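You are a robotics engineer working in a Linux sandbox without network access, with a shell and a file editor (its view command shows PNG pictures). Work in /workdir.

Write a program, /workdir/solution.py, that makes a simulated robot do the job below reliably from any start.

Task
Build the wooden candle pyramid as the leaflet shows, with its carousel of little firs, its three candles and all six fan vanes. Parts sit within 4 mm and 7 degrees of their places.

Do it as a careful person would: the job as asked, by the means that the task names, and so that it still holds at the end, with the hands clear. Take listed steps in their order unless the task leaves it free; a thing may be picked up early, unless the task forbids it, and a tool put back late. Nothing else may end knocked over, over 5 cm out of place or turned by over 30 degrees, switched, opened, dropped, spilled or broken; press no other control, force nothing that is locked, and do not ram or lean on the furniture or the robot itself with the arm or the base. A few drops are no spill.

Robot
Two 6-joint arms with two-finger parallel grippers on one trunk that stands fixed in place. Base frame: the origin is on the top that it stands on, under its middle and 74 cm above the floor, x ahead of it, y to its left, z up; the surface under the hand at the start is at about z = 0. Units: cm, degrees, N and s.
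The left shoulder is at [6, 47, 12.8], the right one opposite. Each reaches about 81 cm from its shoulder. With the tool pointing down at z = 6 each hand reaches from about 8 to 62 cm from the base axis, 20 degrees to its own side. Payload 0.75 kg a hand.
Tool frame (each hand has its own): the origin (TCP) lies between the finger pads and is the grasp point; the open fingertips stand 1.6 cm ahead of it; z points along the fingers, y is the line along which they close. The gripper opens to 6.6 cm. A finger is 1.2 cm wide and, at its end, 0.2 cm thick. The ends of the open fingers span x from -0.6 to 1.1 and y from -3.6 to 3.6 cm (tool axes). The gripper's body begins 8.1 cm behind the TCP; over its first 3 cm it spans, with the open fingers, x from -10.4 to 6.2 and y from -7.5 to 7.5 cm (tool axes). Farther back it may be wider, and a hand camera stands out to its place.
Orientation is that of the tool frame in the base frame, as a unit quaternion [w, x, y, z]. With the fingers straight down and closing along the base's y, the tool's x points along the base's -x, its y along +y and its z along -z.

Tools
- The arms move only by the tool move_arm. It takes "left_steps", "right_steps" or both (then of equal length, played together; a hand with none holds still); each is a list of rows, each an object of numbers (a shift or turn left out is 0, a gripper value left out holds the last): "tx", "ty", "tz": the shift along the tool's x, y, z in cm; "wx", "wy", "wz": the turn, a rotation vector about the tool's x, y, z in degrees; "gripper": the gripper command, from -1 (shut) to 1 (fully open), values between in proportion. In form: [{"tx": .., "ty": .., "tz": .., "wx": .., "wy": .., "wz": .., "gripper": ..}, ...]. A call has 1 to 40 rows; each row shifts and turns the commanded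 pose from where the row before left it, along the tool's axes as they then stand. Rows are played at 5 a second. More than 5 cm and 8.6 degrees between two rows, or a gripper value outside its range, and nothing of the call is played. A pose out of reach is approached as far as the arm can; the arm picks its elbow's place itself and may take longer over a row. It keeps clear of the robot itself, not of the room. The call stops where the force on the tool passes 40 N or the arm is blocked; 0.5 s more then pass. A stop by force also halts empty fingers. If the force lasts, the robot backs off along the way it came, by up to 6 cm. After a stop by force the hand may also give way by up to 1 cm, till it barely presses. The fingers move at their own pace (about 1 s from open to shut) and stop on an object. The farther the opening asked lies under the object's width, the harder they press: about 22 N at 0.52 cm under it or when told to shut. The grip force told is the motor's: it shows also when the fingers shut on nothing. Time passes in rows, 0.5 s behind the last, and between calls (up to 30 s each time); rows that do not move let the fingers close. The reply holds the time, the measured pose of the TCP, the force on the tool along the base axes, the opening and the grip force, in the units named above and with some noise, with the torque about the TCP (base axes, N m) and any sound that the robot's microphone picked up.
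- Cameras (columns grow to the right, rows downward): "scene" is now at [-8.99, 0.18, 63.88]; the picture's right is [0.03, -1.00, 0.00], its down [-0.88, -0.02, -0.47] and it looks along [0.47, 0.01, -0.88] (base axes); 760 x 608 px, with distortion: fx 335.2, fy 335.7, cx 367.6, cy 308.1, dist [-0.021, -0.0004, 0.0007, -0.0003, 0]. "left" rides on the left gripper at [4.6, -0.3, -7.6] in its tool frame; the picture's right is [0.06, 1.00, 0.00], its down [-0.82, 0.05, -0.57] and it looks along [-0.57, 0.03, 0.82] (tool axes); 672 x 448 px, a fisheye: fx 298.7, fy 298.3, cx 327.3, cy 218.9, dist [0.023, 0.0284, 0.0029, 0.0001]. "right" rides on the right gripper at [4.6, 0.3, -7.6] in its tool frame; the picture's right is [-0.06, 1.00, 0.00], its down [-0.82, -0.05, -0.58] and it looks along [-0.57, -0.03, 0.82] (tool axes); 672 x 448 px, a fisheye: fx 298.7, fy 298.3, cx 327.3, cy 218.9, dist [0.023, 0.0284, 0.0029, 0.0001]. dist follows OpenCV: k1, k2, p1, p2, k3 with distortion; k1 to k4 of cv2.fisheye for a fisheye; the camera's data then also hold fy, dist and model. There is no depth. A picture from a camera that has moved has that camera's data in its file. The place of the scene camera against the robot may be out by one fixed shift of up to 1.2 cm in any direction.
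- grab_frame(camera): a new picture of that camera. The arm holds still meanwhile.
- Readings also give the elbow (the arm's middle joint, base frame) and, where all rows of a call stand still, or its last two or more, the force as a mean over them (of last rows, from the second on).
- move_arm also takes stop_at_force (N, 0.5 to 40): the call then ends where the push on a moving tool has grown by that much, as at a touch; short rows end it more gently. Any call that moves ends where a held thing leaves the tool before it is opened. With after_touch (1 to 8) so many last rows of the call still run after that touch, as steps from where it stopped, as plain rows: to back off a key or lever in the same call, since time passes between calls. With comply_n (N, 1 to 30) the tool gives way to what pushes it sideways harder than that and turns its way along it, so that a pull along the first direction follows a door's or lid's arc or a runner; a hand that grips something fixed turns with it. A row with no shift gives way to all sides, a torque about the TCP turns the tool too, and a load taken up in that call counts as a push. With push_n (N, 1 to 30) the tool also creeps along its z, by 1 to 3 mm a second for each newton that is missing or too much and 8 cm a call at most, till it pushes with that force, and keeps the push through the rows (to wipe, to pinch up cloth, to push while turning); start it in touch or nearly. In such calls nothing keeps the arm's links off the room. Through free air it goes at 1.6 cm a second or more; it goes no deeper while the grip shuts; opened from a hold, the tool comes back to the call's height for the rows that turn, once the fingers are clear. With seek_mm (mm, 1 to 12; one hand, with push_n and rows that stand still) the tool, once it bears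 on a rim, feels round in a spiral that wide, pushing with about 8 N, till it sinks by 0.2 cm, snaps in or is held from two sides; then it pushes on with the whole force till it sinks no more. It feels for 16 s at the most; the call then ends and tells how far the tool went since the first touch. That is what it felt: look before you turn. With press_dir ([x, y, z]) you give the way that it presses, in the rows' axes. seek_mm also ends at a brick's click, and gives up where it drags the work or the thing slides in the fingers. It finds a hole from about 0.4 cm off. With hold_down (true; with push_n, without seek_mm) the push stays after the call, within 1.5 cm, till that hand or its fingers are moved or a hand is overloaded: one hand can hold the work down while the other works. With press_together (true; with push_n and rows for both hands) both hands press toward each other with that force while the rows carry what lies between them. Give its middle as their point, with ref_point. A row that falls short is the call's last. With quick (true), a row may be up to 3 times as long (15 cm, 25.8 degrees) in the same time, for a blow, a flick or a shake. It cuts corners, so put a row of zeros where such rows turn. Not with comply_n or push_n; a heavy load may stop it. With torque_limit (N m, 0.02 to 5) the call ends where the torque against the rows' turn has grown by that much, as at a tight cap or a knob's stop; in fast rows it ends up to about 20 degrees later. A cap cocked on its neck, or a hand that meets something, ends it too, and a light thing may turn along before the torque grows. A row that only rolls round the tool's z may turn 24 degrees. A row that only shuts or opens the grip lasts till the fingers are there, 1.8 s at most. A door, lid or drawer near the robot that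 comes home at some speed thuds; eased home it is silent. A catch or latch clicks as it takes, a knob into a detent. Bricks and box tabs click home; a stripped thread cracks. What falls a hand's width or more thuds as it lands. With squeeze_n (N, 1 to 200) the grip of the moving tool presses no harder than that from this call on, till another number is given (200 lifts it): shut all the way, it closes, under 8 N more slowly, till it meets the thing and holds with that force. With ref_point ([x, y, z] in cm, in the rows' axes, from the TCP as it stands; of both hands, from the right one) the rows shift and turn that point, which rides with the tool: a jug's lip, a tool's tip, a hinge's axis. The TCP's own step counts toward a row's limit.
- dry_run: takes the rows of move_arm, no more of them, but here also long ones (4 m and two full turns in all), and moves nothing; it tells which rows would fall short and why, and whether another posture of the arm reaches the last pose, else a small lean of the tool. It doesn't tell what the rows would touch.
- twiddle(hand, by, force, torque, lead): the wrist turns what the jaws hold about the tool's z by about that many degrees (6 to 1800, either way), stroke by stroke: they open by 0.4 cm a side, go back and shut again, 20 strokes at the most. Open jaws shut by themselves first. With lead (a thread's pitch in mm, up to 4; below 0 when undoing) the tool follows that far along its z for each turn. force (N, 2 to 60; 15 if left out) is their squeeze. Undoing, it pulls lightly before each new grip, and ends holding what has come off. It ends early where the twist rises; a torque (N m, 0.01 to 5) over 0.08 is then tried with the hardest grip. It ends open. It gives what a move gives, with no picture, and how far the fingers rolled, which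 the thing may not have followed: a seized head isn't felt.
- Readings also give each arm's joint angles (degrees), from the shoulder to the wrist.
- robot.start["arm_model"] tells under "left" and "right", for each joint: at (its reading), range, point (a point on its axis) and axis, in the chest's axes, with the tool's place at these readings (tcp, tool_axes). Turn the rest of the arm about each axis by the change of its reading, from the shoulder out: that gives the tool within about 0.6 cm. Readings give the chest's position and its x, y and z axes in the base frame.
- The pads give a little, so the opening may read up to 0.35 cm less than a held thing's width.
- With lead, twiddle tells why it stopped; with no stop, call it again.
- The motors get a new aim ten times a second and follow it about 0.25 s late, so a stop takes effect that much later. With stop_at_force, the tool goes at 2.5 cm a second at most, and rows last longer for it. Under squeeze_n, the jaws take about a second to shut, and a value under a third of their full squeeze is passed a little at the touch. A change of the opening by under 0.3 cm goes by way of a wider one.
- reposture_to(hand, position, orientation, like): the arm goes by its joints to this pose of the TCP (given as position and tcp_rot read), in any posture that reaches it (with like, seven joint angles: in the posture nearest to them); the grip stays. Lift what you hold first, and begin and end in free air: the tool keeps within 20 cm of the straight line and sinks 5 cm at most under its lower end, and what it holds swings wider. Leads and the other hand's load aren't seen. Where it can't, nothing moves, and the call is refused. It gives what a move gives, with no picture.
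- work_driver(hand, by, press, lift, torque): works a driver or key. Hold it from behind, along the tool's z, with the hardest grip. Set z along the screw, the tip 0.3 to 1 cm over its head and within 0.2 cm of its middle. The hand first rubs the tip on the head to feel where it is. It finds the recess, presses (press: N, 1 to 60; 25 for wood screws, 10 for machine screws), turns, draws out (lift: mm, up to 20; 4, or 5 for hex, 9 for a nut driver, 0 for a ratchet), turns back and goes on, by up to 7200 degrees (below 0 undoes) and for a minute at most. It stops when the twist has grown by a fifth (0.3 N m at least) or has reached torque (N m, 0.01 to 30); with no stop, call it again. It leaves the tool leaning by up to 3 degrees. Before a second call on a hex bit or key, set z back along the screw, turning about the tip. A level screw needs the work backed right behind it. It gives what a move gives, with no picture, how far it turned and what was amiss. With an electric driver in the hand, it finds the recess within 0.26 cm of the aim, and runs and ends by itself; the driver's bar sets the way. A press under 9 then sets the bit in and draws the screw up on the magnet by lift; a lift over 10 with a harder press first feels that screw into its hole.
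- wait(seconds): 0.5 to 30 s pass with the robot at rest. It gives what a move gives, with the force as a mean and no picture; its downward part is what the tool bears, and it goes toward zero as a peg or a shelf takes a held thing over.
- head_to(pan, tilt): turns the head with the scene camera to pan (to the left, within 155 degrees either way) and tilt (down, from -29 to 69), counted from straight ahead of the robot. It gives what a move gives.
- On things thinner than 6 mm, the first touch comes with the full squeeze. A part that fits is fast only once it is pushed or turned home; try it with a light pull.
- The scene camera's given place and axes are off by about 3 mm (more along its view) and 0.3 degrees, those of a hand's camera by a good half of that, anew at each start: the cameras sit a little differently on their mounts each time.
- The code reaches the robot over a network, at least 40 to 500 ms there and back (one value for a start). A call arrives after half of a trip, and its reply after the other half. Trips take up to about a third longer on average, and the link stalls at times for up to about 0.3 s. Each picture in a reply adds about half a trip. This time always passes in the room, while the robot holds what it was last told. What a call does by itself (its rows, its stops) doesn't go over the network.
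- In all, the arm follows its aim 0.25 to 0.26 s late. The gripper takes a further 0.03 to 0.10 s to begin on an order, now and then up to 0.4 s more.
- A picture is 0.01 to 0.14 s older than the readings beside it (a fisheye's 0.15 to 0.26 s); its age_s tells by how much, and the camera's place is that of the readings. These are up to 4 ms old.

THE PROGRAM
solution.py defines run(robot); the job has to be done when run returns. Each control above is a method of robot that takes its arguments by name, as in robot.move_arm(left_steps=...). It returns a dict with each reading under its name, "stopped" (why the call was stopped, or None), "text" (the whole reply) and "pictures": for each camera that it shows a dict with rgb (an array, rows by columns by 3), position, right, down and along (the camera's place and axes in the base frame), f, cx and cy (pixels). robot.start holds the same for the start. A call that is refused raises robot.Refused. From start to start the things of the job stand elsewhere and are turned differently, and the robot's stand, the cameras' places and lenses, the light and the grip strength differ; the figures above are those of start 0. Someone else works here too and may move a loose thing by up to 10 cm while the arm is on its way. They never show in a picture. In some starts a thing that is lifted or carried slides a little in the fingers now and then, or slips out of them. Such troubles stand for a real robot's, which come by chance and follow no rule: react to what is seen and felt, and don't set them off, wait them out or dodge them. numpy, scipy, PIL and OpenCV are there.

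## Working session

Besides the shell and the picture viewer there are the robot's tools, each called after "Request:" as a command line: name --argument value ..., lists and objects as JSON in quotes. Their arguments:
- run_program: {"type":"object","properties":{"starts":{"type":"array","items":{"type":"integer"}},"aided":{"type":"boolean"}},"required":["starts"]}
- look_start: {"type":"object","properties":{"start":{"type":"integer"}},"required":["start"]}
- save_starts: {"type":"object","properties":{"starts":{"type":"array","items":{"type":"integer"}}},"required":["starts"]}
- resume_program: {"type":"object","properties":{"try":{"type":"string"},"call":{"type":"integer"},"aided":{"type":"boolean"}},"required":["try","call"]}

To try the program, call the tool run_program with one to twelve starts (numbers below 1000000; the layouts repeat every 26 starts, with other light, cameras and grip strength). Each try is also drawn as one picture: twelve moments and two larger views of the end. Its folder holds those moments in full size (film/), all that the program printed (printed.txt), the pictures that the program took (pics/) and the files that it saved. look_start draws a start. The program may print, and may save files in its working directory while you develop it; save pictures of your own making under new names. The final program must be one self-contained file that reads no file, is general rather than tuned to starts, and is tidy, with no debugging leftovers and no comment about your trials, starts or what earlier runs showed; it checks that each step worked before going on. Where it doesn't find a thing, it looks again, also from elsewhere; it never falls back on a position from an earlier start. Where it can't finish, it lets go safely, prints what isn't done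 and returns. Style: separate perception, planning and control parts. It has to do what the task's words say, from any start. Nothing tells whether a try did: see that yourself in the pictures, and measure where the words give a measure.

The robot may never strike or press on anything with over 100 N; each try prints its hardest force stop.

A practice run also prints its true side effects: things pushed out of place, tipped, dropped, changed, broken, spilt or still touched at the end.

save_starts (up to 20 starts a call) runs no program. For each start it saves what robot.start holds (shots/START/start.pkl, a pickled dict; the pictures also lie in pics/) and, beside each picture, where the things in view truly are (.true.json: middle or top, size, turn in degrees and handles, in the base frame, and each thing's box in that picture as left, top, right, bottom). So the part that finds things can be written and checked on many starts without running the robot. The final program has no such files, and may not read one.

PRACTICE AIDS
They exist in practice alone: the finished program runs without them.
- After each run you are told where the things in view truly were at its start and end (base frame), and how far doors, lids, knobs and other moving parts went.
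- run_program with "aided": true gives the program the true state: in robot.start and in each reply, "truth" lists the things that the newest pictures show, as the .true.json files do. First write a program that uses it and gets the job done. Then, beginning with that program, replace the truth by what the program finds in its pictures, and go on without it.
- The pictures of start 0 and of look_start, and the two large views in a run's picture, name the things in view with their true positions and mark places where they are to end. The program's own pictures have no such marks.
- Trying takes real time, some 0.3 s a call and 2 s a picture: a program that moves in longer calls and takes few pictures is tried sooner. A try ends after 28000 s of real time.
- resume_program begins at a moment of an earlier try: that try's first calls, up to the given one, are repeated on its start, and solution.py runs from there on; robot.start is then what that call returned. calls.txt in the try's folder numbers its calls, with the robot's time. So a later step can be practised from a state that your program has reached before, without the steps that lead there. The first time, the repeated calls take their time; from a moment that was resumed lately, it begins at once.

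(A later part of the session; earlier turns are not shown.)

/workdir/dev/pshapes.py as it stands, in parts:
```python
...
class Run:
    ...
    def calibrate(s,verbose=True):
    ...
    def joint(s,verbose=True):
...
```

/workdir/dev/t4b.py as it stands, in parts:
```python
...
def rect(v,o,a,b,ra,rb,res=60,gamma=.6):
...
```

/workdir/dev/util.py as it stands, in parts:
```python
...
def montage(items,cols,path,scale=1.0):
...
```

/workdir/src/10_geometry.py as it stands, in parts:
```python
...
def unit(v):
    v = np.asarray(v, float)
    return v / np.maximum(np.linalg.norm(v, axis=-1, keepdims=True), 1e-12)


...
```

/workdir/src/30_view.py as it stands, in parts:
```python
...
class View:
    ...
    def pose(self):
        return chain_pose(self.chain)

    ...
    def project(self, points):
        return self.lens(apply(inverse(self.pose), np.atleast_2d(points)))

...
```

```bash
cd /workdir; cat dev/load.py dev/util.py dev/pshapes.py dev/t4b.py dev/ex_lib.py
```

```text
import glob, sys, pickle, json, time
sys.path.insert(0,'/workdir/dev')
for _f in sorted(glob.glob('/workdir/src/*.py')):
    exec(compile(open(_f).read(),_f,'exec'),globals())
from util import montage, camRp, quat2R
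np.set_printoptions(precision=2,suppress=True,linewidth=170)
def campose(p):
    R,t=camRp(p); return pose(t,R)
def overlay(view,things=None,scale=2,crop=None,gamma=.75,flip=True,pad=25):
    im=(255*(view.rgb/255.)**gamma).astype(np.uint8)
    O=[Outline(view,t) for t in (things or view.things) if len(view.things[t][0].rows)]
    x0=y0=0
    if crop:
        px=np.vstack([o.pixels for o in O]+[np.zeros((0,2))]) if crop is True else Outline(view,crop).pixels
        if len(px):
            x0,y0=np.maximum(px.min(0)-pad,0).astype(int); x1,y1=(px.max(0)+pad).astype(int); im=im[y0:y1,x0:x1]
    if scale>20: scale=min(scale/im.shape[1],.75*scale/im.shape[0])
    im=cv2.resize(im,None,fx=scale,fy=scale,interpolation=cv2.INTER_CUBIC)
    for o in O:
        for p,c in zip(o.pixels,o.crease):
            u=((p-(x0,y0)+.5)*scale-.5)*16
            cv2.circle(im,(int(u[0]),int(u[1])),int(16*min(1.3,.4*scale)),(0,255,255) if c else (255,0,255),-1,cv2.LINE_AA,4)
    return im[::-1,::-1] if flip and view.fisheye else im
import numpy as np, cv2, pickle, json, glob
from scipy.spatial.transform import Rotation as Rot
from scipy.optimize import least_squares
np.set_printoptions(precision=2,suppress=True,linewidth=170)
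def quat2R(q): return Rot.from_quat([q[1],q[2],q[3],q[0]]).as_matrix()
def rv(R): return np.degrees(Rot.from_matrix(R).as_rotvec())
def vr(v): return Rot.from_rotvec(np.radians(v)).as_matrix()
def camRp(p):
    R=np.stack([p['right'],p['down'],p['along']],1); u,_,v=np.linalg.svd(R); return u@v,np.array(p['position'],float)
def projc(p,X):
    X=np.atleast_2d(X); d=p['dist']
    if p['model']=='fisheye':
        r=np.hypot(X[:,0],X[:,1]); th=np.arctan2(r,X[:,2]); t2=th*th
        s=th*(1+t2*(d[0]+t2*(d[1]+t2*(d[2]+t2*d[3]))))/np.maximum(r,1e-9)
        x,y=X[:,0]*s,X[:,1]*s
    else:
        a,b=X[:,0]/X[:,2],X[:,1]/X[:,2]; r2=a*a+b*b; k=1+r2*(d[0]+r2*(d[1]+r2*d[4]))
        x=a*k+2*d[2]*a*b+d[3]*(r2+2*a*a); y=b*k+d[2]*(r2+2*b*b)+2*d[3]*a*b
    return np.stack([p['f']*x+p['cx'],p['fy']*y+p['cy']],1)
def proj(p,X,R=None,t=None):
    if R is None: R,t=camRp(p)
    return projc(p,(np.atleast_2d(X)-t)@R)
C8=np.array([[i,j,k] for i in(-.5,.5) for j in(-.5,.5) for k in(-.5,.5)])
def boxfit(p,things):
    R0,t0=camRp(p); H,W=p['rgb'].shape[:2]
    th=[t for t in things if t['tilt']<=1 and 'box' in t]
    P=[np.array(t['centre'])+(C8*t['size'])@vr([0,0,t['yaw']]).T for t in th]
    def res(x):
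        R=vr(x[:3])@R0; out=[]
        for t,X in zip(th,P):
            u=proj(p,X,R,t0+x[3:]); b=np.r_[u.min(0),u.max(0)]; B=np.array(t['box'],float)
            ok=np.r_[B[:2]>0,B[2]<W-1,B[3]<H-1]
            out+=list((b-B)[ok])
        return np.array(out)
    s=least_squares(res,np.zeros(6),loss='soft_l1',f_scale=.5)
    return s.x,s.fun,res(np.zeros(6))
def montage(items,cols,path,scale=1.0):
    ims=[]
    for name,im in items:
        im=np.ascontiguousarray(im)
        if scale!=1: im=cv2.resize(im,None,fx=scale,fy=scale,interpolation=cv2.INTER_CUBIC if scale>1 else cv2.INTER_AREA)
        else: im=im.copy()
        cv2.putText(im,str(name),(4,16),0,.5,(255,255,0),1); ims.append(im)
    h=max(i.shape[0] for i in ims); w=max(i.shape[1] for i in ims); rows=-(-len(ims)//cols)
    M=np.zeros((h*rows,w*cols,3),np.uint8)
    for k,i in enumerate(ims): M[(k//cols)*h:(k//cols)*h+i.shape[0],(k%cols)*w:(k%cols)*w+i.shape[1]]=i
    cv2.imwrite(path,M[...,::-1])
def pic(o): return list(o['pictures'].values())[0]
from load import *
class T:
    halo=0.05
    def __init__(s,name): s.name=name
    def __repr__(s): return s.name
def base(p):
    s=Shape(); s.block([polar(p['R'],a,z) for a in range(0,360,60) for z in (p['z0'],p['h'])],WALNUT)
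    s.lathe([(p['br'],p['h']),(p['br'],p['bt'])],BRASS); s.hole((0,0,p['bt']),p['bi'])
    for a in (0,120,240):
        s.lathe([(p['co'],p['h']),(p['co'],p['ct'])],BRASS,polar(p['cr'],a)); s.hole(polar(p['cr'],a,p['ct']),p['ci'])
        s.hole(polar(p['pr'],a+60,p['h']),p['pi'])
    return s.done()
P={'base':dict(R=10.8,z0=.07,h=2.0,br=1.1,bt=3.4,bi=.40,co=1.18,ct=3.58,cr=8.31,ci=.72,pr=6.61,pi=.39)}
def shape_jac(o,build,p,keys):
    from scipy.spatial import cKDTree
    place=chain_pose(o.chain); eye=apply(inverse(place),o.view.pose[:3,3]); loc=apply(inverse(place),o.points); J=[]
    for k in keys:
        pts=build[k].edges_from(eye)[0]; d,i=cKDTree(pts).query(loc)
        dv=(pts[i]-loc)/.002; j=((dv@place[:3,:3].T)*o.slopes).sum(1); j[np.abs(j)>12*np.linalg.norm(o.slopes,axis=1)]=0; J.append(j)
    return np.array(J).T
def shapefit(sights,links,fn,p,keys,is_target,reaches=(4,3,2,2),sig=.3):
    p0=dict(p)
    for reach in reaches:
        sh=fn(p); build={k:fn({**p,k:p[k]+.002}) for k in keys}
        for v,t in sights:
            if is_target(t): v.things[t]=(sh,v.things[t][1])
        O=[o for o in (Outline(*s) for s in sights) if len(o)]
        off,lik=map(np.vstack,zip(*[o.candidates(reach) for o in O]))
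        J=np.vstack([np.c_[o.jacobian(links),shape_jac(o,build,p,keys) if is_target(o.thing) else np.zeros((len(o),len(keys)))] for o in O])
        prior=block_diag(*[l.info for l in links],np.eye(len(keys))/sig**2)
        strain=np.r_[np.concatenate([step_between(l.mean,l.pose) for l in links]+[[]]),[p[k]-p0[k] for k in keys]]; step=np.zeros(len(strain))
        for w in np.geomspace(.6*reach,max(.2*reach,.6),6):
            votes=lik*np.exp(-.5*((off-(J@step)[:,None])/w)**2); tot=votes.sum(1)+1e-9
            W=J.T*(tot/(tot+.15)/.5); info=prior+W@J
            step=np.linalg.solve(info,W@((votes*off).sum(1)/tot)-prior@strain)
        for l,own in zip(links,step[:6*len(links)].reshape(-1,6)): l.pose=nudged(l.pose,own)
        for k,d in zip(keys,step[6*len(links):]): p[k]+=d
    sd=np.sqrt(np.diag(np.linalg.inv(info)))[6*len(links):]
    print(', '.join(f'{k}={p[k]:.3f}'+(f'(±{s:.2f})' if s>.015 else '') for k,s in zip(keys,sd)))
    sh=fn(p)
    for v,t in sights:
        if is_target(t): v.things[t]=(sh,v.things[t][1])
M={'left':pose([4.66,-.29,-7.62],rot([-28.05,-26.5,83.7])),'right':pose([4.66,.29,-7.62],rot([-26.83,-28.47,90.25]))}
def fingers(p,w):
    s=Shape()
    for sg in (-1,1):
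        f=lambda pts:[(x,sg*(w/2+y),z) for x,y,z in pts]
        s.block(f([(x,y,p['zt']) for x in (p['xb'],p['xa']) for y in (p['y0'],p['y0']+p['t'])]+[(x,y,-5.0) for x in (p['xb2'],p['xa2']) for y in (p['toe'],p['yo'])]),BLACK)
        s.block(f([(x,y,z) for y in (p['toe']+.02,2.9) for x,z in [(2.0,-3.8),(2.9,-4.9),(2.9,-5.7),(2.1,-7.9),(-1.9,-7.9),(-2.55,-5.6),(p['xb2']+.05,-4.9)]]),BLACK,edges=False)
    s.done(); s.rows=s.rows[s.rows[:,2]>-4.8]
    return s
P['fing']=dict(zt=1.616,xa=.874,xb=-.117,y0=0,t=.17,xb2=-2.523,xa2=2.15,toe=.665,yo=3.155)
def readpose(o,sd): return pose(o[sd+'_position'],quat2R(o[sd+'_tcp_rot']))
class Run:
        s.log=log=pickle.load(open(f'/workdir/runs/{path}/log.pkl','rb')); st=log[0]['o']
        tr=st['truth']; s.tr=tr['things'] if isinstance(tr,dict) else tr
        s.kin={sd:Kinematics(st['arm_model'][sd],st['chest position']) for sd in M}
        s.mount={sd:Link(M[sd],[.2,.2,.2,.3,.3,.3]) for sd in M}
        b=s.tr[0]; s.B=T('base'); s.bl=Link(pose([*b['centre'][:2],0],rot([0,0,b['yaw']-90])),[.05,.05,.001,.001,.001,.5]); s.F=T('f'); s.V={}
        sh=base(P['base'])
        for e in log:
            if e['kind']=='pic' and e['side']!='scene':
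                sd=e['side']; k=s.kin[sd]; sl=Link(np.eye(4),[.04,.04,.04,.1,.1,.1]); q=k.solve(readpose(e['o'],sd))
                v=View(e['pic'],k.chain(q)+[sl,s.mount[sd]]); v.sl=sl; v.sd=sd; v.q=q; v.w=e['o'][sd+'_gripper_width']; v.tag=e['tag']; v.truth=e['truth']
                v.things[s.F]=(fingers(P['fing'],v.w),v.chain[:-1]); v.things[s.B]=(sh,[s.bl]); s.V[sd[0]+e['tag']]=v
    def calibrate(s,verbose=True):
        for sd in M:
            vs=[v for v in s.V.values() if v.sd==sd]; bs=[v for v in vs if v.tag[0] in 'bh' and v.tag[1].isdigit()]
            fs=[(v,s.F) for v in vs[:8]]
            capture(fs[:1],[s.mount[sd]],14); fit(fs,[s.mount[sd]],(6,4,2))
            off=s.kin[sd].offsets; done=[]
            for v in bs:
                if not done:
                    best=None
                    for rz in (-5,0,5):
                        for l in off: l.pose=l.mean
                        off[5].pose=turn(rz*Z); capture([(v,s.B)],off,50); fit([(v,s.B)],off,(10,6,3,2)); sp=Outline(v,s.B).support()
                        if best is None or sp>best[0]: best=(sp,[l.pose for l in off])
                    for l,p in zip(off,best[1]): l.pose=p
                else:
                    keep=v.sl.info; v.sl.info=np.diag(np.array([.5,.5,.5,1.5,1.5,1.5])**-2.); capture([(v,s.B)],[v.sl],24); fit([(v,s.B)],[v.sl],(8,4,2)); v.sl.info=keep
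                done.append(v); fit([(u,s.B) for u in done],off+[u.sl for u in done],(2,))
            fit([(u,s.B) for u in done]+fs,off+[u.sl for u in done]+[s.mount[sd]],(3,2))
            s.kin[sd].adopt_offsets()
            if verbose: print(sd,'bias',s.kin[sd].bias,'mount',step_between(M[sd],s.mount[sd].pose),'slack',np.sqrt(np.mean([step_between(np.eye(4),v.sl.pose)**2 for v in done],0)),'sup',np.array([Outline(v,s.B).support() for v in done]).min().round(2))
    def joint(s,verbose=True):
        bs=[v for v in s.V.values() if v.tag[0] in 'bh' and v.tag[1].isdigit()]
        fs=[(v,s.F) for sd in M for v in [v for v in bs if v.sd==sd][:2]]
        links=s.kin['left'].offsets+s.kin['right'].offsets+list(s.mount.values())+[s.bl]+[v.sl for v in bs]
        fit([(v,s.B) for v in bs]+fs,links,(3,2,2))
        for sd in M:
            s.kin[sd].adopt_offsets(); done=[v for v in bs if v.sd==sd]
            if verbose: print(sd,'bias',s.kin[sd].bias,'mount',step_between(M[sd],s.mount[sd].pose),'slack',np.sqrt(np.mean([step_between(np.eye(4),v.sl.pose)**2 for v in done],0)))
        if verbose: print('  base',step_between(s.bl.mean,s.bl.pose))
        return bs
from pshapes import *
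log=pickle.load(open('/workdir/runs/007_start23/log.pkl','rb'))
e=[e for e in log if e['kind']=='pic' and e['side']=='left' and e['tag']=='g1.0'][0]; v=View(e['pic'],[Link(M['left'])])
def rect(v,o,a,b,ra,rb,res=60,gamma=.6):
    A,B=np.meshgrid(np.arange(*ra,1/res),np.arange(*rb,1/res)[::-1])
    px=v.project(o+A.reshape(-1,1)*a+B.reshape(-1,1)*b).reshape(*A.shape,2)
    im=(255*(cv2.remap(v.rgb,px.astype(np.float32),None,cv2.INTER_CUBIC)/255)**gamma).astype(np.uint8)
    g=im.copy()
    for k in range(int(np.ceil(ra[0])),int(ra[1])+1):
        x=int((k-ra[0])*res); cv2.line(g,(x,0),(x,9999),(0,255,255),1); cv2.putText(im,str(k),(x+2,30),0,.45,(255,0,0),1)
    for k in range(int(np.ceil(rb[0])),int(rb[1])+1):
        y=im.shape[0]-1-int((k-rb[0])*res); cv2.line(g,(0,y),(9999,y),(0,255,255),1); cv2.putText(im,str(k),(2,y-2),0,.45,(255,0,0),1)
    return cv2.addWeighted(im,.7,g,.3,0)
if __name__=='__main__':
  ims=[('inner',rect(v,np.array([0,3.3+.115*1.55,0]),X,np.array([0,-.115,1]),(-4,4),(-9,2.5),gamma=.45))]
  for e in log:
    if e['kind']=='pic' and e['tag'] in('body0','body1'):
        o=e['o']; H=pose(o['right_position'],quat2R(o['right_tcp_rot'])); v=View(e['pic'],[Link(inverse(H)@campose(e['pic']))])
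        ims.append((e['tag'],rect(v,np.zeros(3),X if e['tag']=='body0' else Y,Z,(-13,10),(-25,4),24)))
  montage(ims,3,'/tmp/a.png')
import numpy as np, cv2, pickle, time, os
from scipy.spatial.transform import Rotation as Rot
np.set_printoptions(precision=2,suppress=True,linewidth=170)
def quat2R(q): return Rot.from_quat([q[1],q[2],q[3],q[0]]).as_matrix()
def rv(R): return np.degrees(Rot.from_matrix(R).as_rotvec())
def vr(v): return Rot.from_rotvec(np.radians(v)).as_matrix()
def Rz(a): return vr([0,0,a])
def Ry(a): return vr([0,a,0])
def down(yaw=0,pitch=0): return Rz(yaw)@Ry(180-pitch)
SH={'left':np.array([6,47,12.8]),'right':np.array([6,-47,12.8])}
SG={'left':np.array([-1,1,1,-1,1,-1.]),'right':np.ones(6)}
A1=np.hypot(5.955,30); B1=np.degrees(np.arctan2(5.955,30)); A2=30.; A3=19.974
def fk(side,q):
    R1=Rz(q[0]); R2=R1@Ry(q[1]+q[2]); R=R2@Rz(q[3])@Ry(q[4])@Rz(q[5])
    return SH[side]+(R1@Ry(q[1]+B1))[:,2]*A1+R2[:,2]*A2+R[:,2]*A3,R
def ik(side,p,R):
    w=np.array(p)-A3*R[:,2]-SH[side]; d=np.linalg.norm(w)
    if d>A1+A2-1e-3: return None
    az=np.degrees(np.arctan2(w[1],w[0])); el=np.degrees(np.arctan2(np.hypot(w[0],w[1]),w[2]))
    a=np.degrees(np.arccos((A1*A1+d*d-A2*A2)/(2*A1*d))); b=np.degrees(np.arccos((A2*A2+d*d-A1*A1)/(2*A2*d)))
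    q2=el-a-B1; q3=el+b-q2
    M=(Rz(az)@Ry(el+b)).T@R
    return np.array([az,q2,q3,*np.degrees([np.arctan2(M[1,2],M[0,2]),np.arccos(np.clip(M[2,2],-1,1)),np.arctan2(M[2,1],-M[2,0])])])
def radial(side,p): return np.degrees(np.arctan2(p[1]-SH[side][1],p[0]-SH[side][0]))
def reach(side,p,R): return np.linalg.norm(np.array(p)-A3*R[:,2]-SH[side])
def things(o,name): return [t for t in (o['truth']['things'] if isinstance(o['truth'],dict) else o['truth']) if name in t['name']]
class Arm:
    def __init__(s,robot,side,log):
        s.r=robot; s.side=side; s.log=log
        s.take(robot.start); s.cp=s.p.copy(); s.cR=s.R.copy()
    def take(s,o):
        s.o=o; s.p=np.array(o[s.side+'_position'],float); s.R=quat2R(o[s.side+'_tcp_rot']); s.q=np.delete(o[s.side+'_joint angles'],2)*SG[s.side]
    def row(s,p,R,g=None):
        t=s.cR.T@(p-s.cp); w=rv(s.cR.T@R); s.cp=p; s.cR=R
        r=dict(zip(['tx','ty','tz','wx','wy','wz'],map(float,[*t,*w])))
        if g is not None: r['gripper']=g
        return r
    def line(s,p,R,step=3.,ang=6.,g=None):
        p=np.array(p,float); p0,R0=s.cp,s.cR
        w=rv(R0.T@R); n=max(1,int(np.ceil(max(np.linalg.norm(p-p0)/step,np.linalg.norm(w)/ang))))
        return [s.row(p0+(p-p0)*i/n,R0@vr(w*i/n),g) for i in range(1,n+1)]
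    def play(s,rows,tag='',**kw):
        for i in range(0,len(rows),40):
            t0=time.time()
            o=s.r.move_arm(**{s.side+'_steps':rows[i:i+40]},**kw); s.take(o)
            s.log.append(dict(kind='move',tag=tag,side=s.side,cp=s.cp,cR=s.cR,o=o,rt=time.time()-t0,n=len(rows),kw=kw))
        return o
    def go(s,p,R=None,g=None,step=4.,ang=8.,**kw):
        return s.play(s.line(p,s.cR if R is None else R,step,ang,g),**kw)
    def snap(s,name,cam=None):
        o=s.r.grab_frame(camera=cam or s.side)
        s.log.append(dict(kind='pic',tag=name,side=cam or s.side,pic=list(o['pictures'].values())[0],truth=o.get('truth'),o=s.o)); return o
```

View /workdir/start0/pics/000_scene.png

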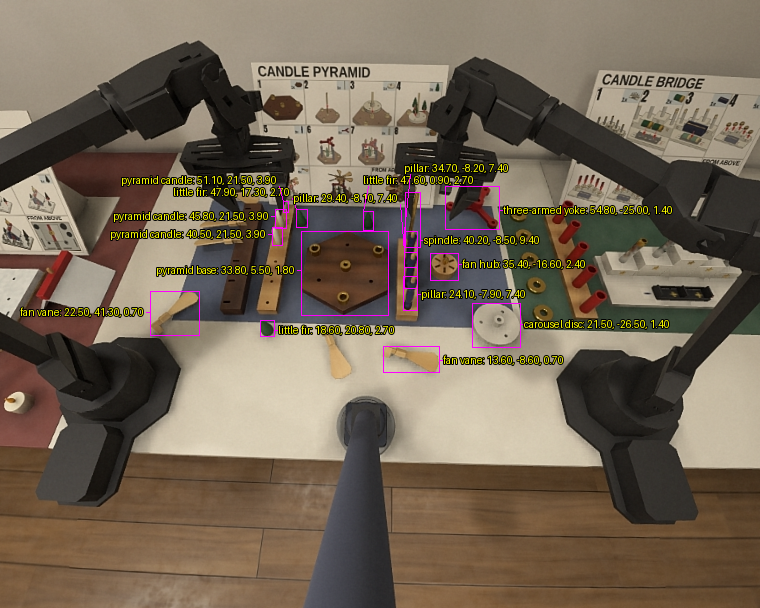

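```bash
cd /workdir; cat dev/ex4.py; python -c "
import pickle
log=pickle.load(open('runs/007_start23/log.pkl','rb'))
tr=log[0]['o']['truth']
tr=tr['things'] if isinstance(tr,dict) else tr
for t in tr: print({k:v for k,v in t.items() if k!='box'})
print([e['side'][0]+e['tag'] for e in log if e['kind']=='pic'])
"
```

```text
def run(robot):
    log=[dict(kind='start',o=robot.start)]
    L=Arm(robot,'left',log); R=Arm(robot,'right',log); o=robot.start
    c=np.array(things(o,'base')[0]['centre']); out=open('out.txt','w')
    def goto(A,p,Rm,hi,name):
        q=ik(A.side,p,Rm)
        if q is None or reach(A.side,p,Rm)>58.5 or q[4]<15 or abs(q[3])>80 or abs(q[5])>160:
            print(name,'skip',q,file=out); return False
        keep=A.cp,A.cR; rows=[]
        if hi:
            rows=A.line([*A.cp[:2],max(hi,A.cp[2])],A.cR)+A.line([*p[:2],max(hi,p[2])],Rm,4,8)
        rows+=A.line(p,Rm,4,8)
        t=robot.dry_run(**{A.side+'_steps':rows[:40]})
        print(name,{k:v for k,v in t.items() if k!='truth'},file=out)
        if 'would fall short' in t['text']:
            A.cp,A.cR=keep; return False
        A.play(rows+[{}]); return True
    def view(A,name,c,dyaw,pitch,dist,hi=0,roll=0):
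        Rm=down(radial(A.side,c)+dyaw,pitch)@vr([roll,0,0])
        p=np.array(c)-Rm@(np.array([4.6,0,-7.6])+np.array([-.3,0,.954])*dist)
        if goto(A,p,Rm,hi,name): A.snap(name)
    try:
        R.go([25,-35,26],down(30)); L.go([25,45,26],down())
        robot.head_to(pan=12,tilt=58); L.snap('scene','scene')
        for A in (R,L):
            for k,(dy,pt,rl) in enumerate([(0,30,0),(50,20,-10),(-50,20,10),(0,5,0),(-25,35,-15),(25,35,15)]):
                view(A,'b%d'%k,c,dy,pt,34,0,rl)
            sg=1 if A is L else -1
            goto(A,np.array([45,30*sg,36]),down(-20*sg,65),0,'wall')
            for g in (1,.4,-.2,-.7,-1):
                A.play([{'gripper':g}]*4); A.snap('g%.1f'%g)
            A.play([{'gripper':1}]*4)
            goto(A,np.array([25,35*sg,26]),down(-30*sg,0),0,'home')
        # the right gripper seen by the left camera
        goto(L,np.array([28,12,33]),down(-70,60),0,'see')
        for k,yaw in enumerate([0,90,135]):
            if goto(R,np.array([32,-16,24]),down(yaw,0),0,'show'):
                o2=L.snap('body%d'%k); log[-1]['o']=R.o
        R.play([{'gripper':-1}]*5); L.snap('body3'); log[-1]['o']=R.o
        R.play([{'gripper':1}]*4)
        goto(R,np.array([25,-35,26]),down(30,0),0,'home')
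        h=np.array(things(o,'hub')[0]['centre'])
        if h[1]>5:
            view(L,'hub0',h,0,-15,17,22); view(L,'hub1',h,0,10,15); view(L,'hub2',h,-60,35,15);  view(L,'hub3',h,-30,0,15)
            f=[t['centre'] for t in things(o,'fir')]; f=min(f,key=lambda c:c[1])
            view(L,'firs0',f,0,10,15,14); view(L,'firs1',f,-25,45,14)
        k=np.array(min([t['centre'] for t in things(o,'candle')]))
        view(L,'cand0',k,0,0,18,14); view(L,'cand1',k,30,45,14); view(L,'cand2',k,-30,35,16,14)
        for i,t in enumerate(things(o,'vane')[:2]+[t for t in things(o,'fir') if t['tilt']>20][:1]):
            v=np.array(t['centre'])-vr([0,0,t['yaw']])[:,0]*2*('vane' in t['name'])
            if t['tilt']<10: v=v+[11*(h[1]>5),0,0]
            for j,(dy,pt) in enumerate([(0,-15),(50,20),(-40,15),(90,25)]):
                view(L,t['name'].split()[1]+'%d_%d'%(i,j),v,dy,pt,14,12*(j==0))
            view(L,'back',v,0,0,22)
        goto(L,np.array([25,40,26]),down(-20,0),20,'home')
        for nm in ['disc','yoke']:
            c=things(o,nm)[0]['centre']
            view(R,nm+'0',c,0,-12,18,16); view(R,nm+'1',c,0,35,14); view(R,nm+'2',c,-35,20,14)
        c=np.array(things(o,'pillar')[1]['centre'])
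        view(R,'pillar0',c,15,45,22,20); view(R,'pillar1',c+[0,0,-3],25,55,16);  view(R,'pillar2',c,-20,35,25)
    finally:
        out.close(); pickle.dump(log,open('log.pkl','wb'))
{'name': 'pyramid base', 'centre': [17.9, 7.5, 1.8], 'size': [18.7, 21.6, 3.6], 'yaw': -84.0, 'tilt': 0, 'foot_top_z': [0.0, 3.6]}
{'name': 'spindle', 'centre': [30.6, -8.3, 9.4], 'size': [0.8, 0.8, 17.5], 'yaw': -87.0, 'tilt': 1, 'foot_top_z': [0.6, 18.1]}
{'name': 'carousel disc', 'centre': [16.1, -23.2, 1.4], 'size': [9.6, 9.6, 2.8], 'yaw': 18.0, 'tilt': 0, 'foot_top_z': [0.0, 2.8]}
{'name': 'three-armed yoke', 'centre': [31.8, -22.3, 1.4], 'size': [13.8, 12.3, 2.8], 'yaw': -103.0, 'tilt': 0, 'foot_top_z': [0.0, 2.8]}
{'name': 'fan hub', 'centre': [34.6, 14.3, 2.4], 'size': [5.8, 5.8, 4.8], 'yaw': 8.0, 'tilt': 0, 'foot_top_z': [0.0, 4.8]}
{'name': 'little fir', 'centre': [22.1, 44.1, 2.7], 'size': [2.5, 2.5, 5.4], 'yaw': -159.0, 'tilt': 0, 'foot_top_z': [0.0, 5.4]}
{'name': 'pillar', 'centre': [14.5, -9.0, 7.4], 'size': [1.6, 1.6, 12.1], 'yaw': -87.0, 'tilt': 0, 'foot_top_z': [1.3, 13.4]}
{'name': 'pyramid candle', 'centre': [35.5, 21.5, 3.9], 'size': [1.4, 1.4, 6.5], 'yaw': -90.0, 'tilt': 0, 'foot_top_z': [0.6, 7.1]}
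{'name': 'little fir', 'centre': [39.0, -1.8, 2.7], 'size': [2.5, 2.5, 5.4], 'yaw': 127.0, 'tilt': 0, 'foot_top_z': [0.0, 5.4]}
{'name': 'pillar', 'centre': [19.8, -8.7, 7.4], 'size': [1.6, 1.6, 12.1], 'yaw': -87.0, 'tilt': 0, 'foot_top_z': [1.3, 13.4]}
{'name': 'pyramid candle', 'centre': [40.8, 21.5, 3.9], 'size': [1.4, 1.4, 6.5], 'yaw': -90.0, 'tilt': 0, 'foot_top_z': [0.6, 7.1]}
{'name': 'little fir', 'centre': [52.1, 30.9, 2.7], 'size': [2.5, 2.5, 5.4], 'yaw': -158.0, 'tilt': 0, 'foot_top_z': [0.0, 5.4]}
{'name': 'pillar', 'centre': [25.1, -8.5, 7.4], 'size': [1.6, 1.6, 12.1], 'yaw': -87.0, 'tilt': 0, 'foot_top_z': [1.3, 13.4]}
{'name': 'pyramid candle', 'centre': [46.1, 21.5, 3.9], 'size': [1.4, 1.4, 6.5], 'yaw': -90.0, 'tilt': 0, 'foot_top_z': [0.6, 7.1]}
{'name': 'fan vane', 'centre': [17.6, 33.3, 2.6], 'size': [11.1, 3.8, 3.1], 'yaw': 93.0, 'tilt': 3, 'foot_top_z': [0.7, 4.4]}
{'name': 'fan vane', 'centre': [22.9, 33.6, 2.6], 'size': [11.1, 3.8, 3.1], 'yaw': 93.0, 'tilt': 3, 'foot_top_z': [0.7, 4.4]}
['sscene', 'rb0', 'rb3', 'rb4', 'rb5', 'rg1.0', 'rg0.4', 'rg-0.2', 'rg-0.7', 'rg-1.0', 'lb0', 'lb1', 'lb2', 'lb3', 'lb4', 'lb5', 'lg1.0', 'lg0.4', 'lg-0.2', 'lg-0.7', 'lg-1.0', 'lbody0', 'lbody1', 'lbody2', 'lbody3', 'lhub0', 'lhub1', 'lhub2', 'lhub3', 'lfirs0', 'lfirs1', 'lcand0', 'lcand1', 'lcand2', 'lvane0_0', 'lvane0_1', 'lvane0_2', 'lvane0_3', 'lback', 'lvane1_0', 'lvane1_1', 'lvane1_2', 'lvane1_3', 'lback', 'rdisc0', 'rdisc1', 'rdisc2', 'ryoke0', 'ryoke2', 'rpillar0', 'rpillar2']
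```

```bash
cd /workdir/dev; cat > t8.py <<'E'
from pshapes import *
r=Run('007_start23'); r.calibrate(); r.joint()
r2=Run('007_start24'); r2.calibrate(); r2.joint()
import pickle
print([k for k in r2.V])
for t in r2.tr: print(t['name'],t['centre'],t['yaw'],t['tilt'])
montage([(k,(255*(r.V[k].rgb[::-1,::-1]/255.)**.7).astype(np.uint8)) for k in ['lhub0','lhub2','lfirs1','lcand1','rdisc1','ryoke2','rpillar0','rpillar2','lvane0_1']],3,'/tmp/a.png',.9)
E
OMP_NUM_THREADS=1 python t8.py
```

```text
left bias [ 0.95 -0.75  0.5  -3.09 -0.33 -0.42] mount [-0.06  0.01  0.3   0.03  0.2  -0.09] slack [0.06 0.02 0.09 0.07 0.06 0.07] sup 0.67
right bias [ 0.2  -1.02  0.68  1.75 -1.41  2.97] mount [ 0.01 -0.02  0.13  0.14 -0.08  0.01] slack [0.01 0.01 0.07 0.1  0.05 0.02] sup 0.49
left bias [ 1.03 -0.48  0.29 -3.08 -0.37 -0.61] mount [-0.06  0.    0.29 -0.02  0.21 -0.1 ] slack [0.03 0.02 0.05 0.06 0.04 0.06]
right bias [-0.1  -1.17  0.83  1.96 -1.39  2.36] mount [ 0.02 -0.01  0.13  0.14 -0.14 -0.01] slack [0.01 0.01 0.09 0.03 0.06 0.03]
  base [-0.1   0.14 -0.   -0.   -0.    0.3 ]
left bias [-0.5   1.29 -1.06  4.1   2.45 -3.33] mount [-0.26  0.09  0.1   0.05  0.33 -0.04] slack [0.18 0.07 0.16 0.15 0.38 0.03] sup 0.62
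right bias [ 0.35 -0.56  0.38 -0.31 -0.81  0.95] mount [-0.03  0.01 -0.2  -0.1  -0.1  -0.02] slack [0.01 0.01 0.02 0.04 0.06 0.04] sup 0.52
left bias [-0.66  0.58 -0.36  4.15  2.57 -4.2 ] mount [-0.27  0.08  0.1  -0.01  0.4  -0.04] slack [0.08 0.03 0.07 0.07 0.19 0.05]
right bias [ 0.42 -0.17 -0.03  0.25 -0.79 -0.15] mount [-0.02  0.02 -0.22 -0.1  -0.12  0.01] slack [0.01 0.02 0.02 0.06 0.05 0.04]
  base [ 0.3  -0.37 -0.    0.    0.    0.87]
['rb0', 'rb4', 'rb5', 'rg1.0', 'rg0.4', 'rg-0.2', 'rg-0.7', 'rg-1.0', 'lb0', 'lb1', 'lb2', 'lb3', 'lb4', 'lb5', 'lg1.0', 'lg0.4', 'lg-0.2', 'lg-0.7', 'lg-1.0', 'lbody0', 'lbody1', 'lbody2', 'lbody3', 'lcand0', 'lcand1', 'lcand2', 'lvane0_0', 'lvane0_1', 'lvane0_2', 'lvane0_3', 'lback', 'lvane1_0', 'lvane1_1', 'lvane1_2', 'lvane1_3', 'lfir2_0', 'lfir2_1', 'lfir2_2', 'lfir2_3', 'rdisc0', 'rdisc2', 'ryoke0', 'ryoke2', 'rpillar0', 'rpillar2']
pyramid base [33.6, 9.5, 1.8] -90.0 0
spindle [38.2, -3.9, 9.4] -84.0 1
carousel disc [16.1, -19.3, 1.4] -144.0 0
three-armed yoke [33.8, -16.7, 1.4] 173.0 0
fan hub [49.7, -2.6, 2.4] -92.0 0
little fir [11.4, 21.9, 0.9] -97.0 103
pillar [22.2, -5.3, 7.4] -84.0 0
pyramid candle [40.1, 27.2, 3.9] -89.0 0
little fir [48.0, 8.0, 2.7] -7.0 0
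pillar [27.5, -4.8, 7.4] -84.0 0
pyramid candle [45.4, 27.3, 3.9] -89.0 0
little fir [18.8, 21.7, 1.0] -32.0 103
pillar [32.7, -4.3, 7.4] -84.0 0
pyramid candle [50.7, 27.4, 3.9] -89.0 0
fan vane [24.5, 40.4, 2.6] 90.0 3
fan vane [7.9, 26.9, 1.2] 73.0 89
```

View /tmp/a.png

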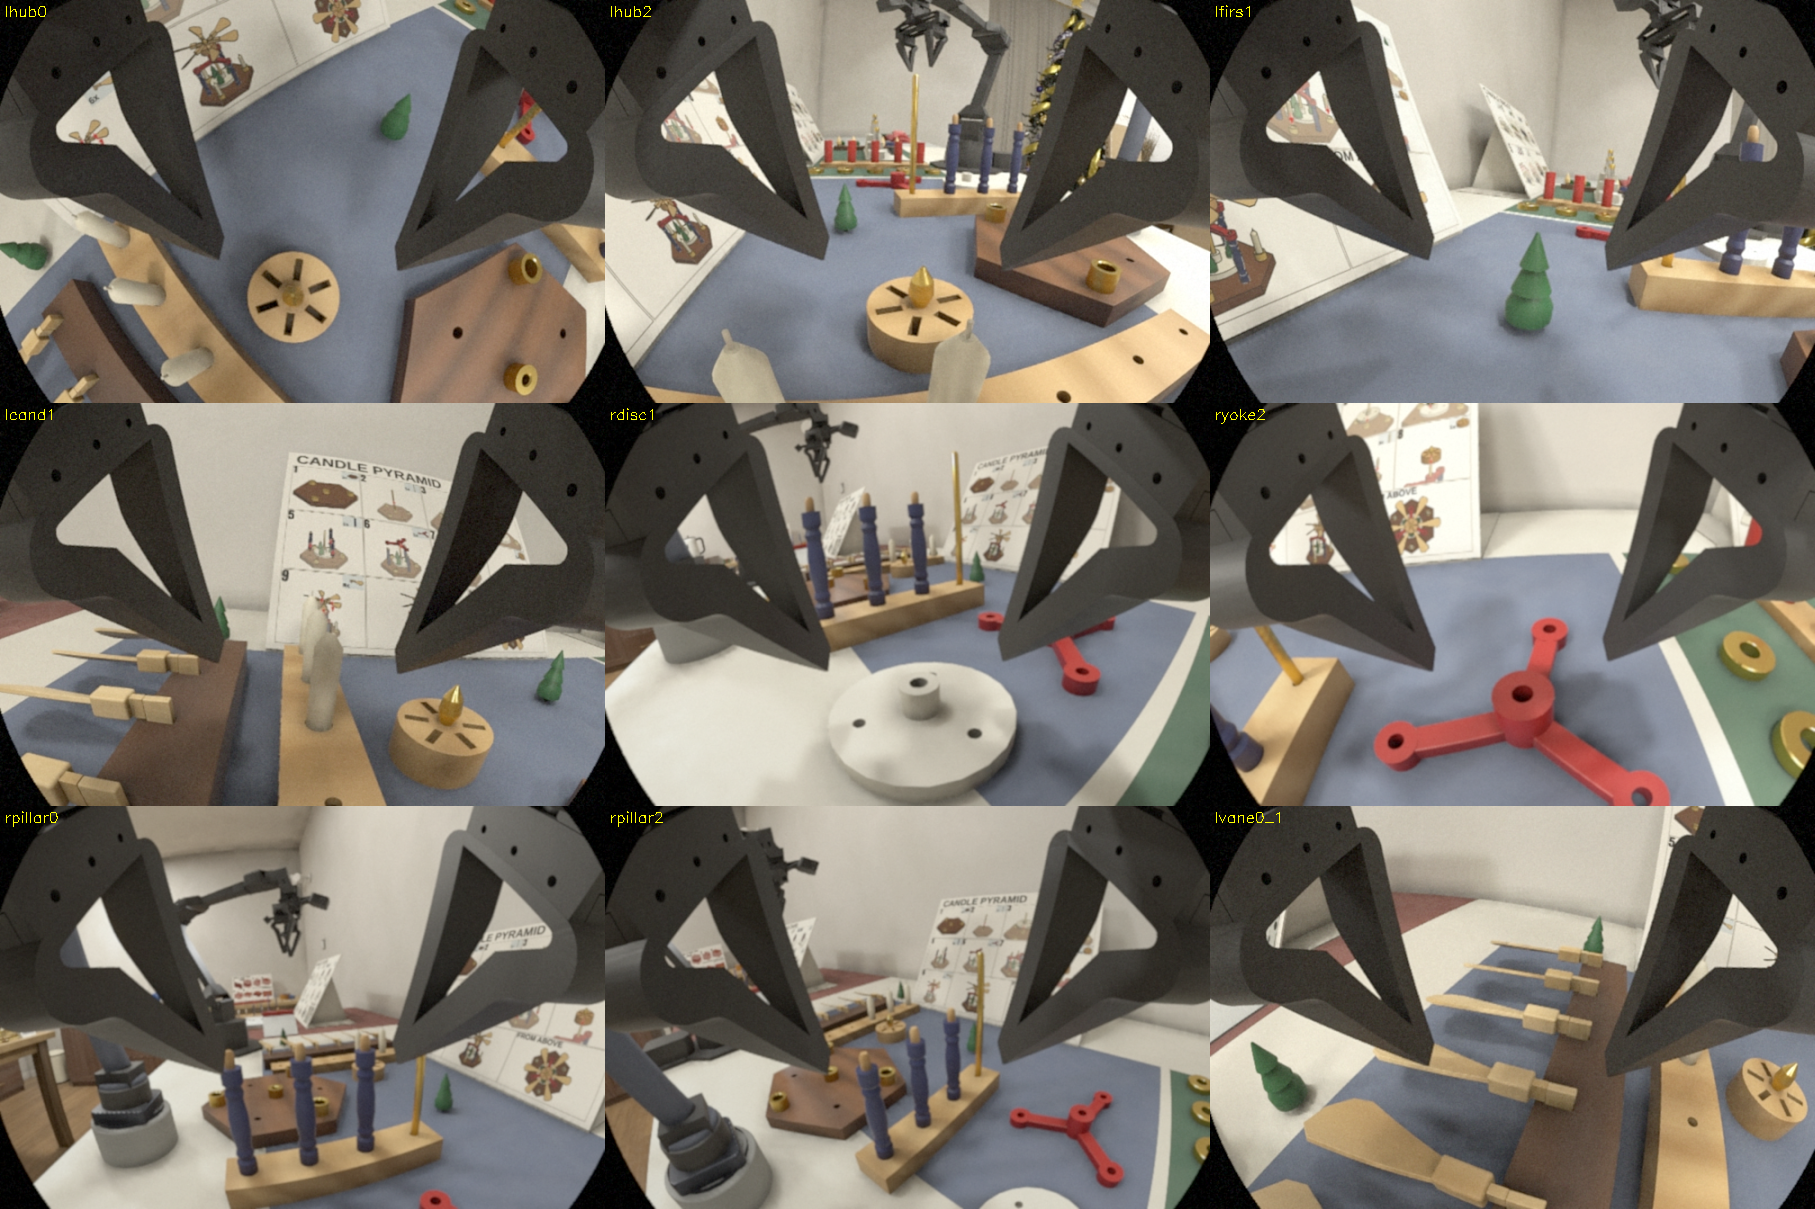

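```bash
cd /workdir/dev; cat > t9.py <<'E'
from pshapes import *
from t4b import rect
r=Run('007_start23'); r.calibrate(False); r.joint(False)
def tr(r,name,i=0): return [t for t in r.tr if name in t['name']][i]
def side(v,c,ra,rb,res):
    c=np.array([c[0],c[1],0]); d=unit((c-v.pose[:3,3])*[1,1,0]); a=np.cross(d,Z)
    return rect(v,c,a,Z,ra,rb,res)
ims=[('fir',side(r.V['lfirs1'],tr(r,'fir',1)['centre'],(-2,2),(-1,7),80)),
('cand',side(r.V['lcand1'],tr(r,'candle',0)['centre'],(-2,2),(0,8),80)),
('cand',side(r.V['lcand2'],tr(r,'candle',0)['centre'],(-2,2),(0,8),80)),
('hub',side(r.V['lhub2'],tr(r,'hub',0)['centre'],(-2,2),(-1,7),80)),
('pillar',side(r.V['rpillar0'],tr(r,'pillar',1)['centre'],(-2,2),(0,8),80)),
('pillar',side(r.V['rpillar0'],tr(r,'pillar',1)['centre'],(-2,2),(6.5,14.5),80)),
('pillar',side(r.V['rdisc1'],tr(r,'pillar',1)['centre'],(-2,2),(0,8),80)),
('pillar',side(r.V['rdisc1'],tr(r,'pillar',1)['centre'],(-2,2),(6.5,14.5),80)),
('spindle',side(r.V['rdisc1'],tr(r,'spindle',0)['centre'],(-2,2),(11,19),80)),
('disc',side(r.V['rdisc1'],tr(r,'disc',0)['centre'],(-2,2),(-3,5),80)),
]
montage(ims,5,'/tmp/a.png')
E
OMP_NUM_THREADS=1 python t9.py
```

```text
(no output)
```

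View /tmp/a.png

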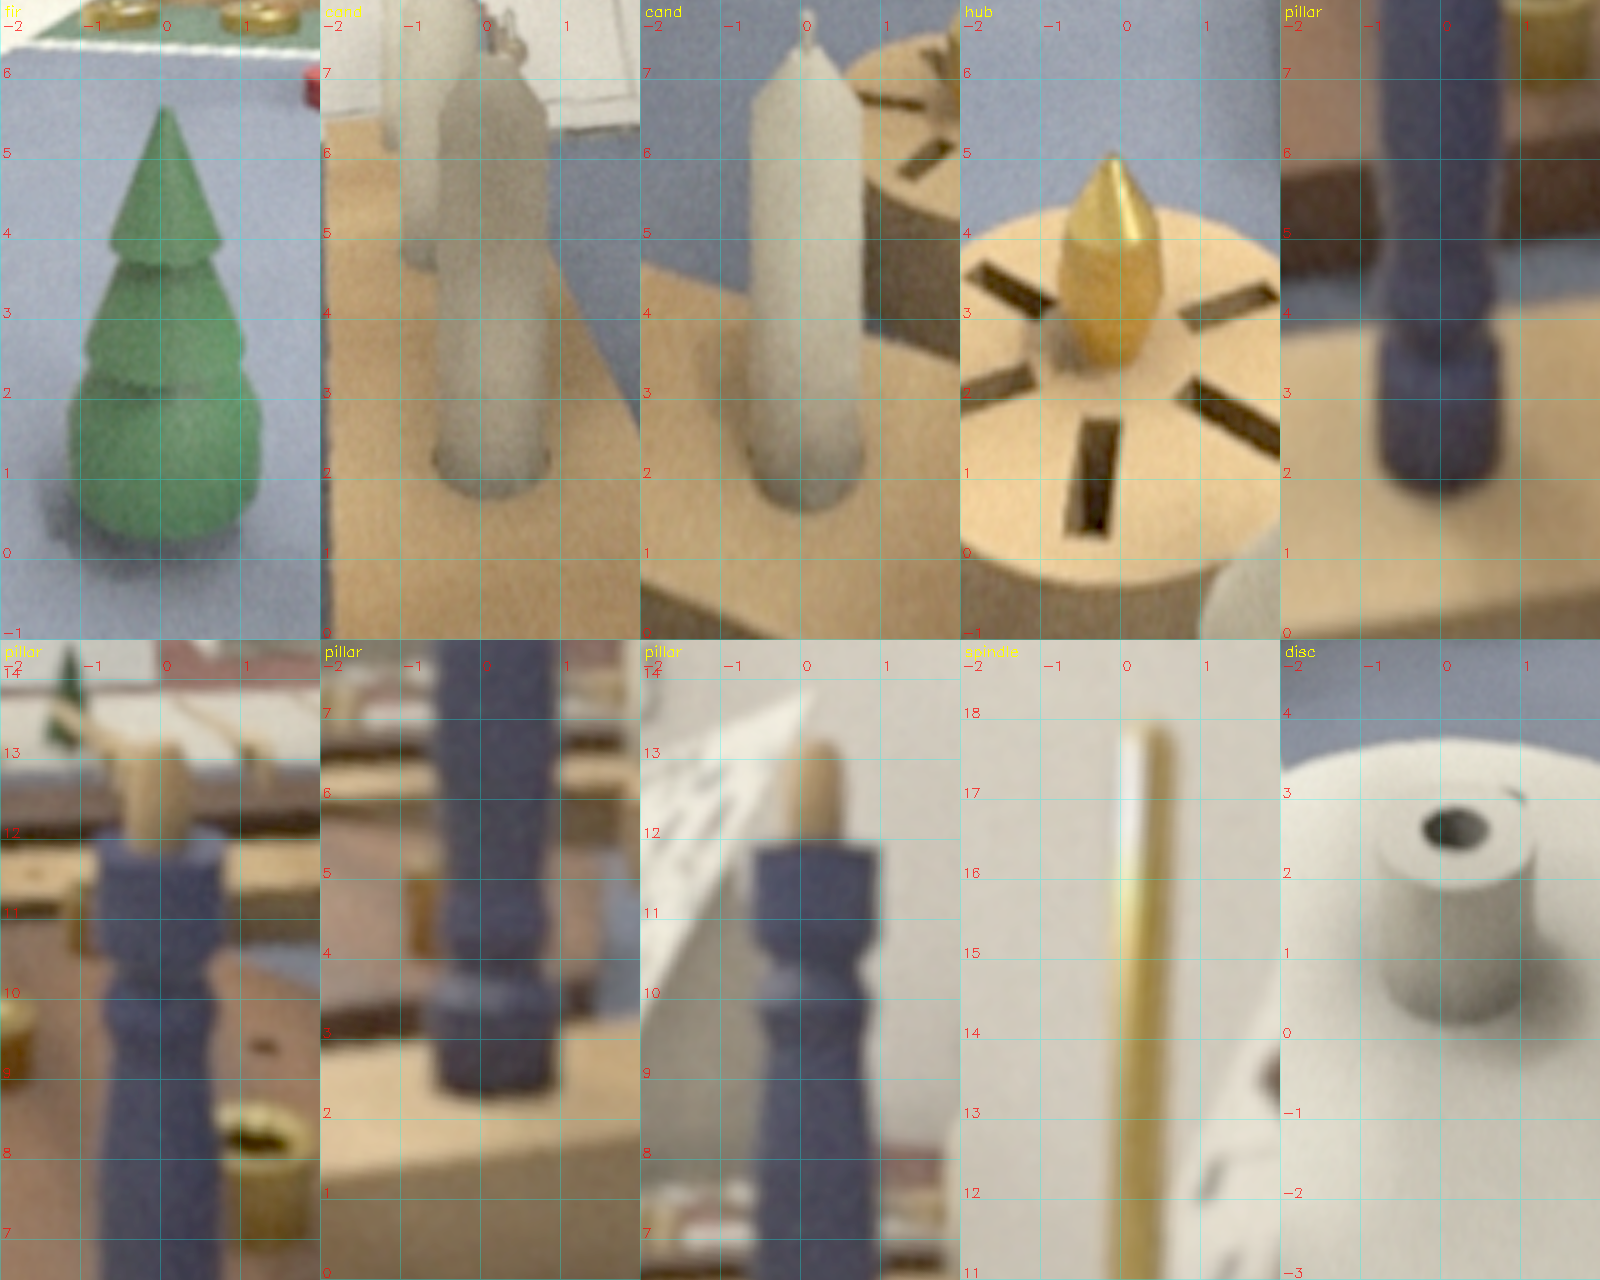

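```bash
cd /workdir/dev; cat > t10.py <<'E'
from pshapes import *
from t4b import rect
r=Run('007_start23'); r.calibrate(False); r.joint(False)
q=Run('007_start24'); q.calibrate(False); q.joint(False)
def tr(r,name,i=0): return [t for t in r.tr if name in t['name']][i]
def crop(v,c,rad=110):
    p=v.project(np.array(c))[0].astype(int); im=(255*(v.rgb/255.)**.7).astype(np.uint8)
    im=cv2.getRectSubPix(im,(2*rad,2*rad*3//4),(float(p[0]),float(p[1])))
    return im[::-1,::-1]
ims=[]
for k in ['lvane0_0','lvane0_1','lvane0_2','lvane0_3']: ims.append((k,crop(q.V[k],np.array(tr(q,'vane',0)['centre'])-[0,1,0])))
for k in ['lvane1_0','lvane1_1','lvane1_2','lvane1_3']: ims.append((k,crop(q.V[k],tr(q,'vane',1)['centre'])))
for k in ['lfir2_0','lfir2_1','lfir2_2','lfir2_3']: ims.append((k,crop(q.V[k],tr(q,'fir',0)['centre'])))
montage(ims,4,'/tmp/a.png',2.1)
E
OMP_NUM_THREADS=1 python t10.py
```

```text
(no output)
```

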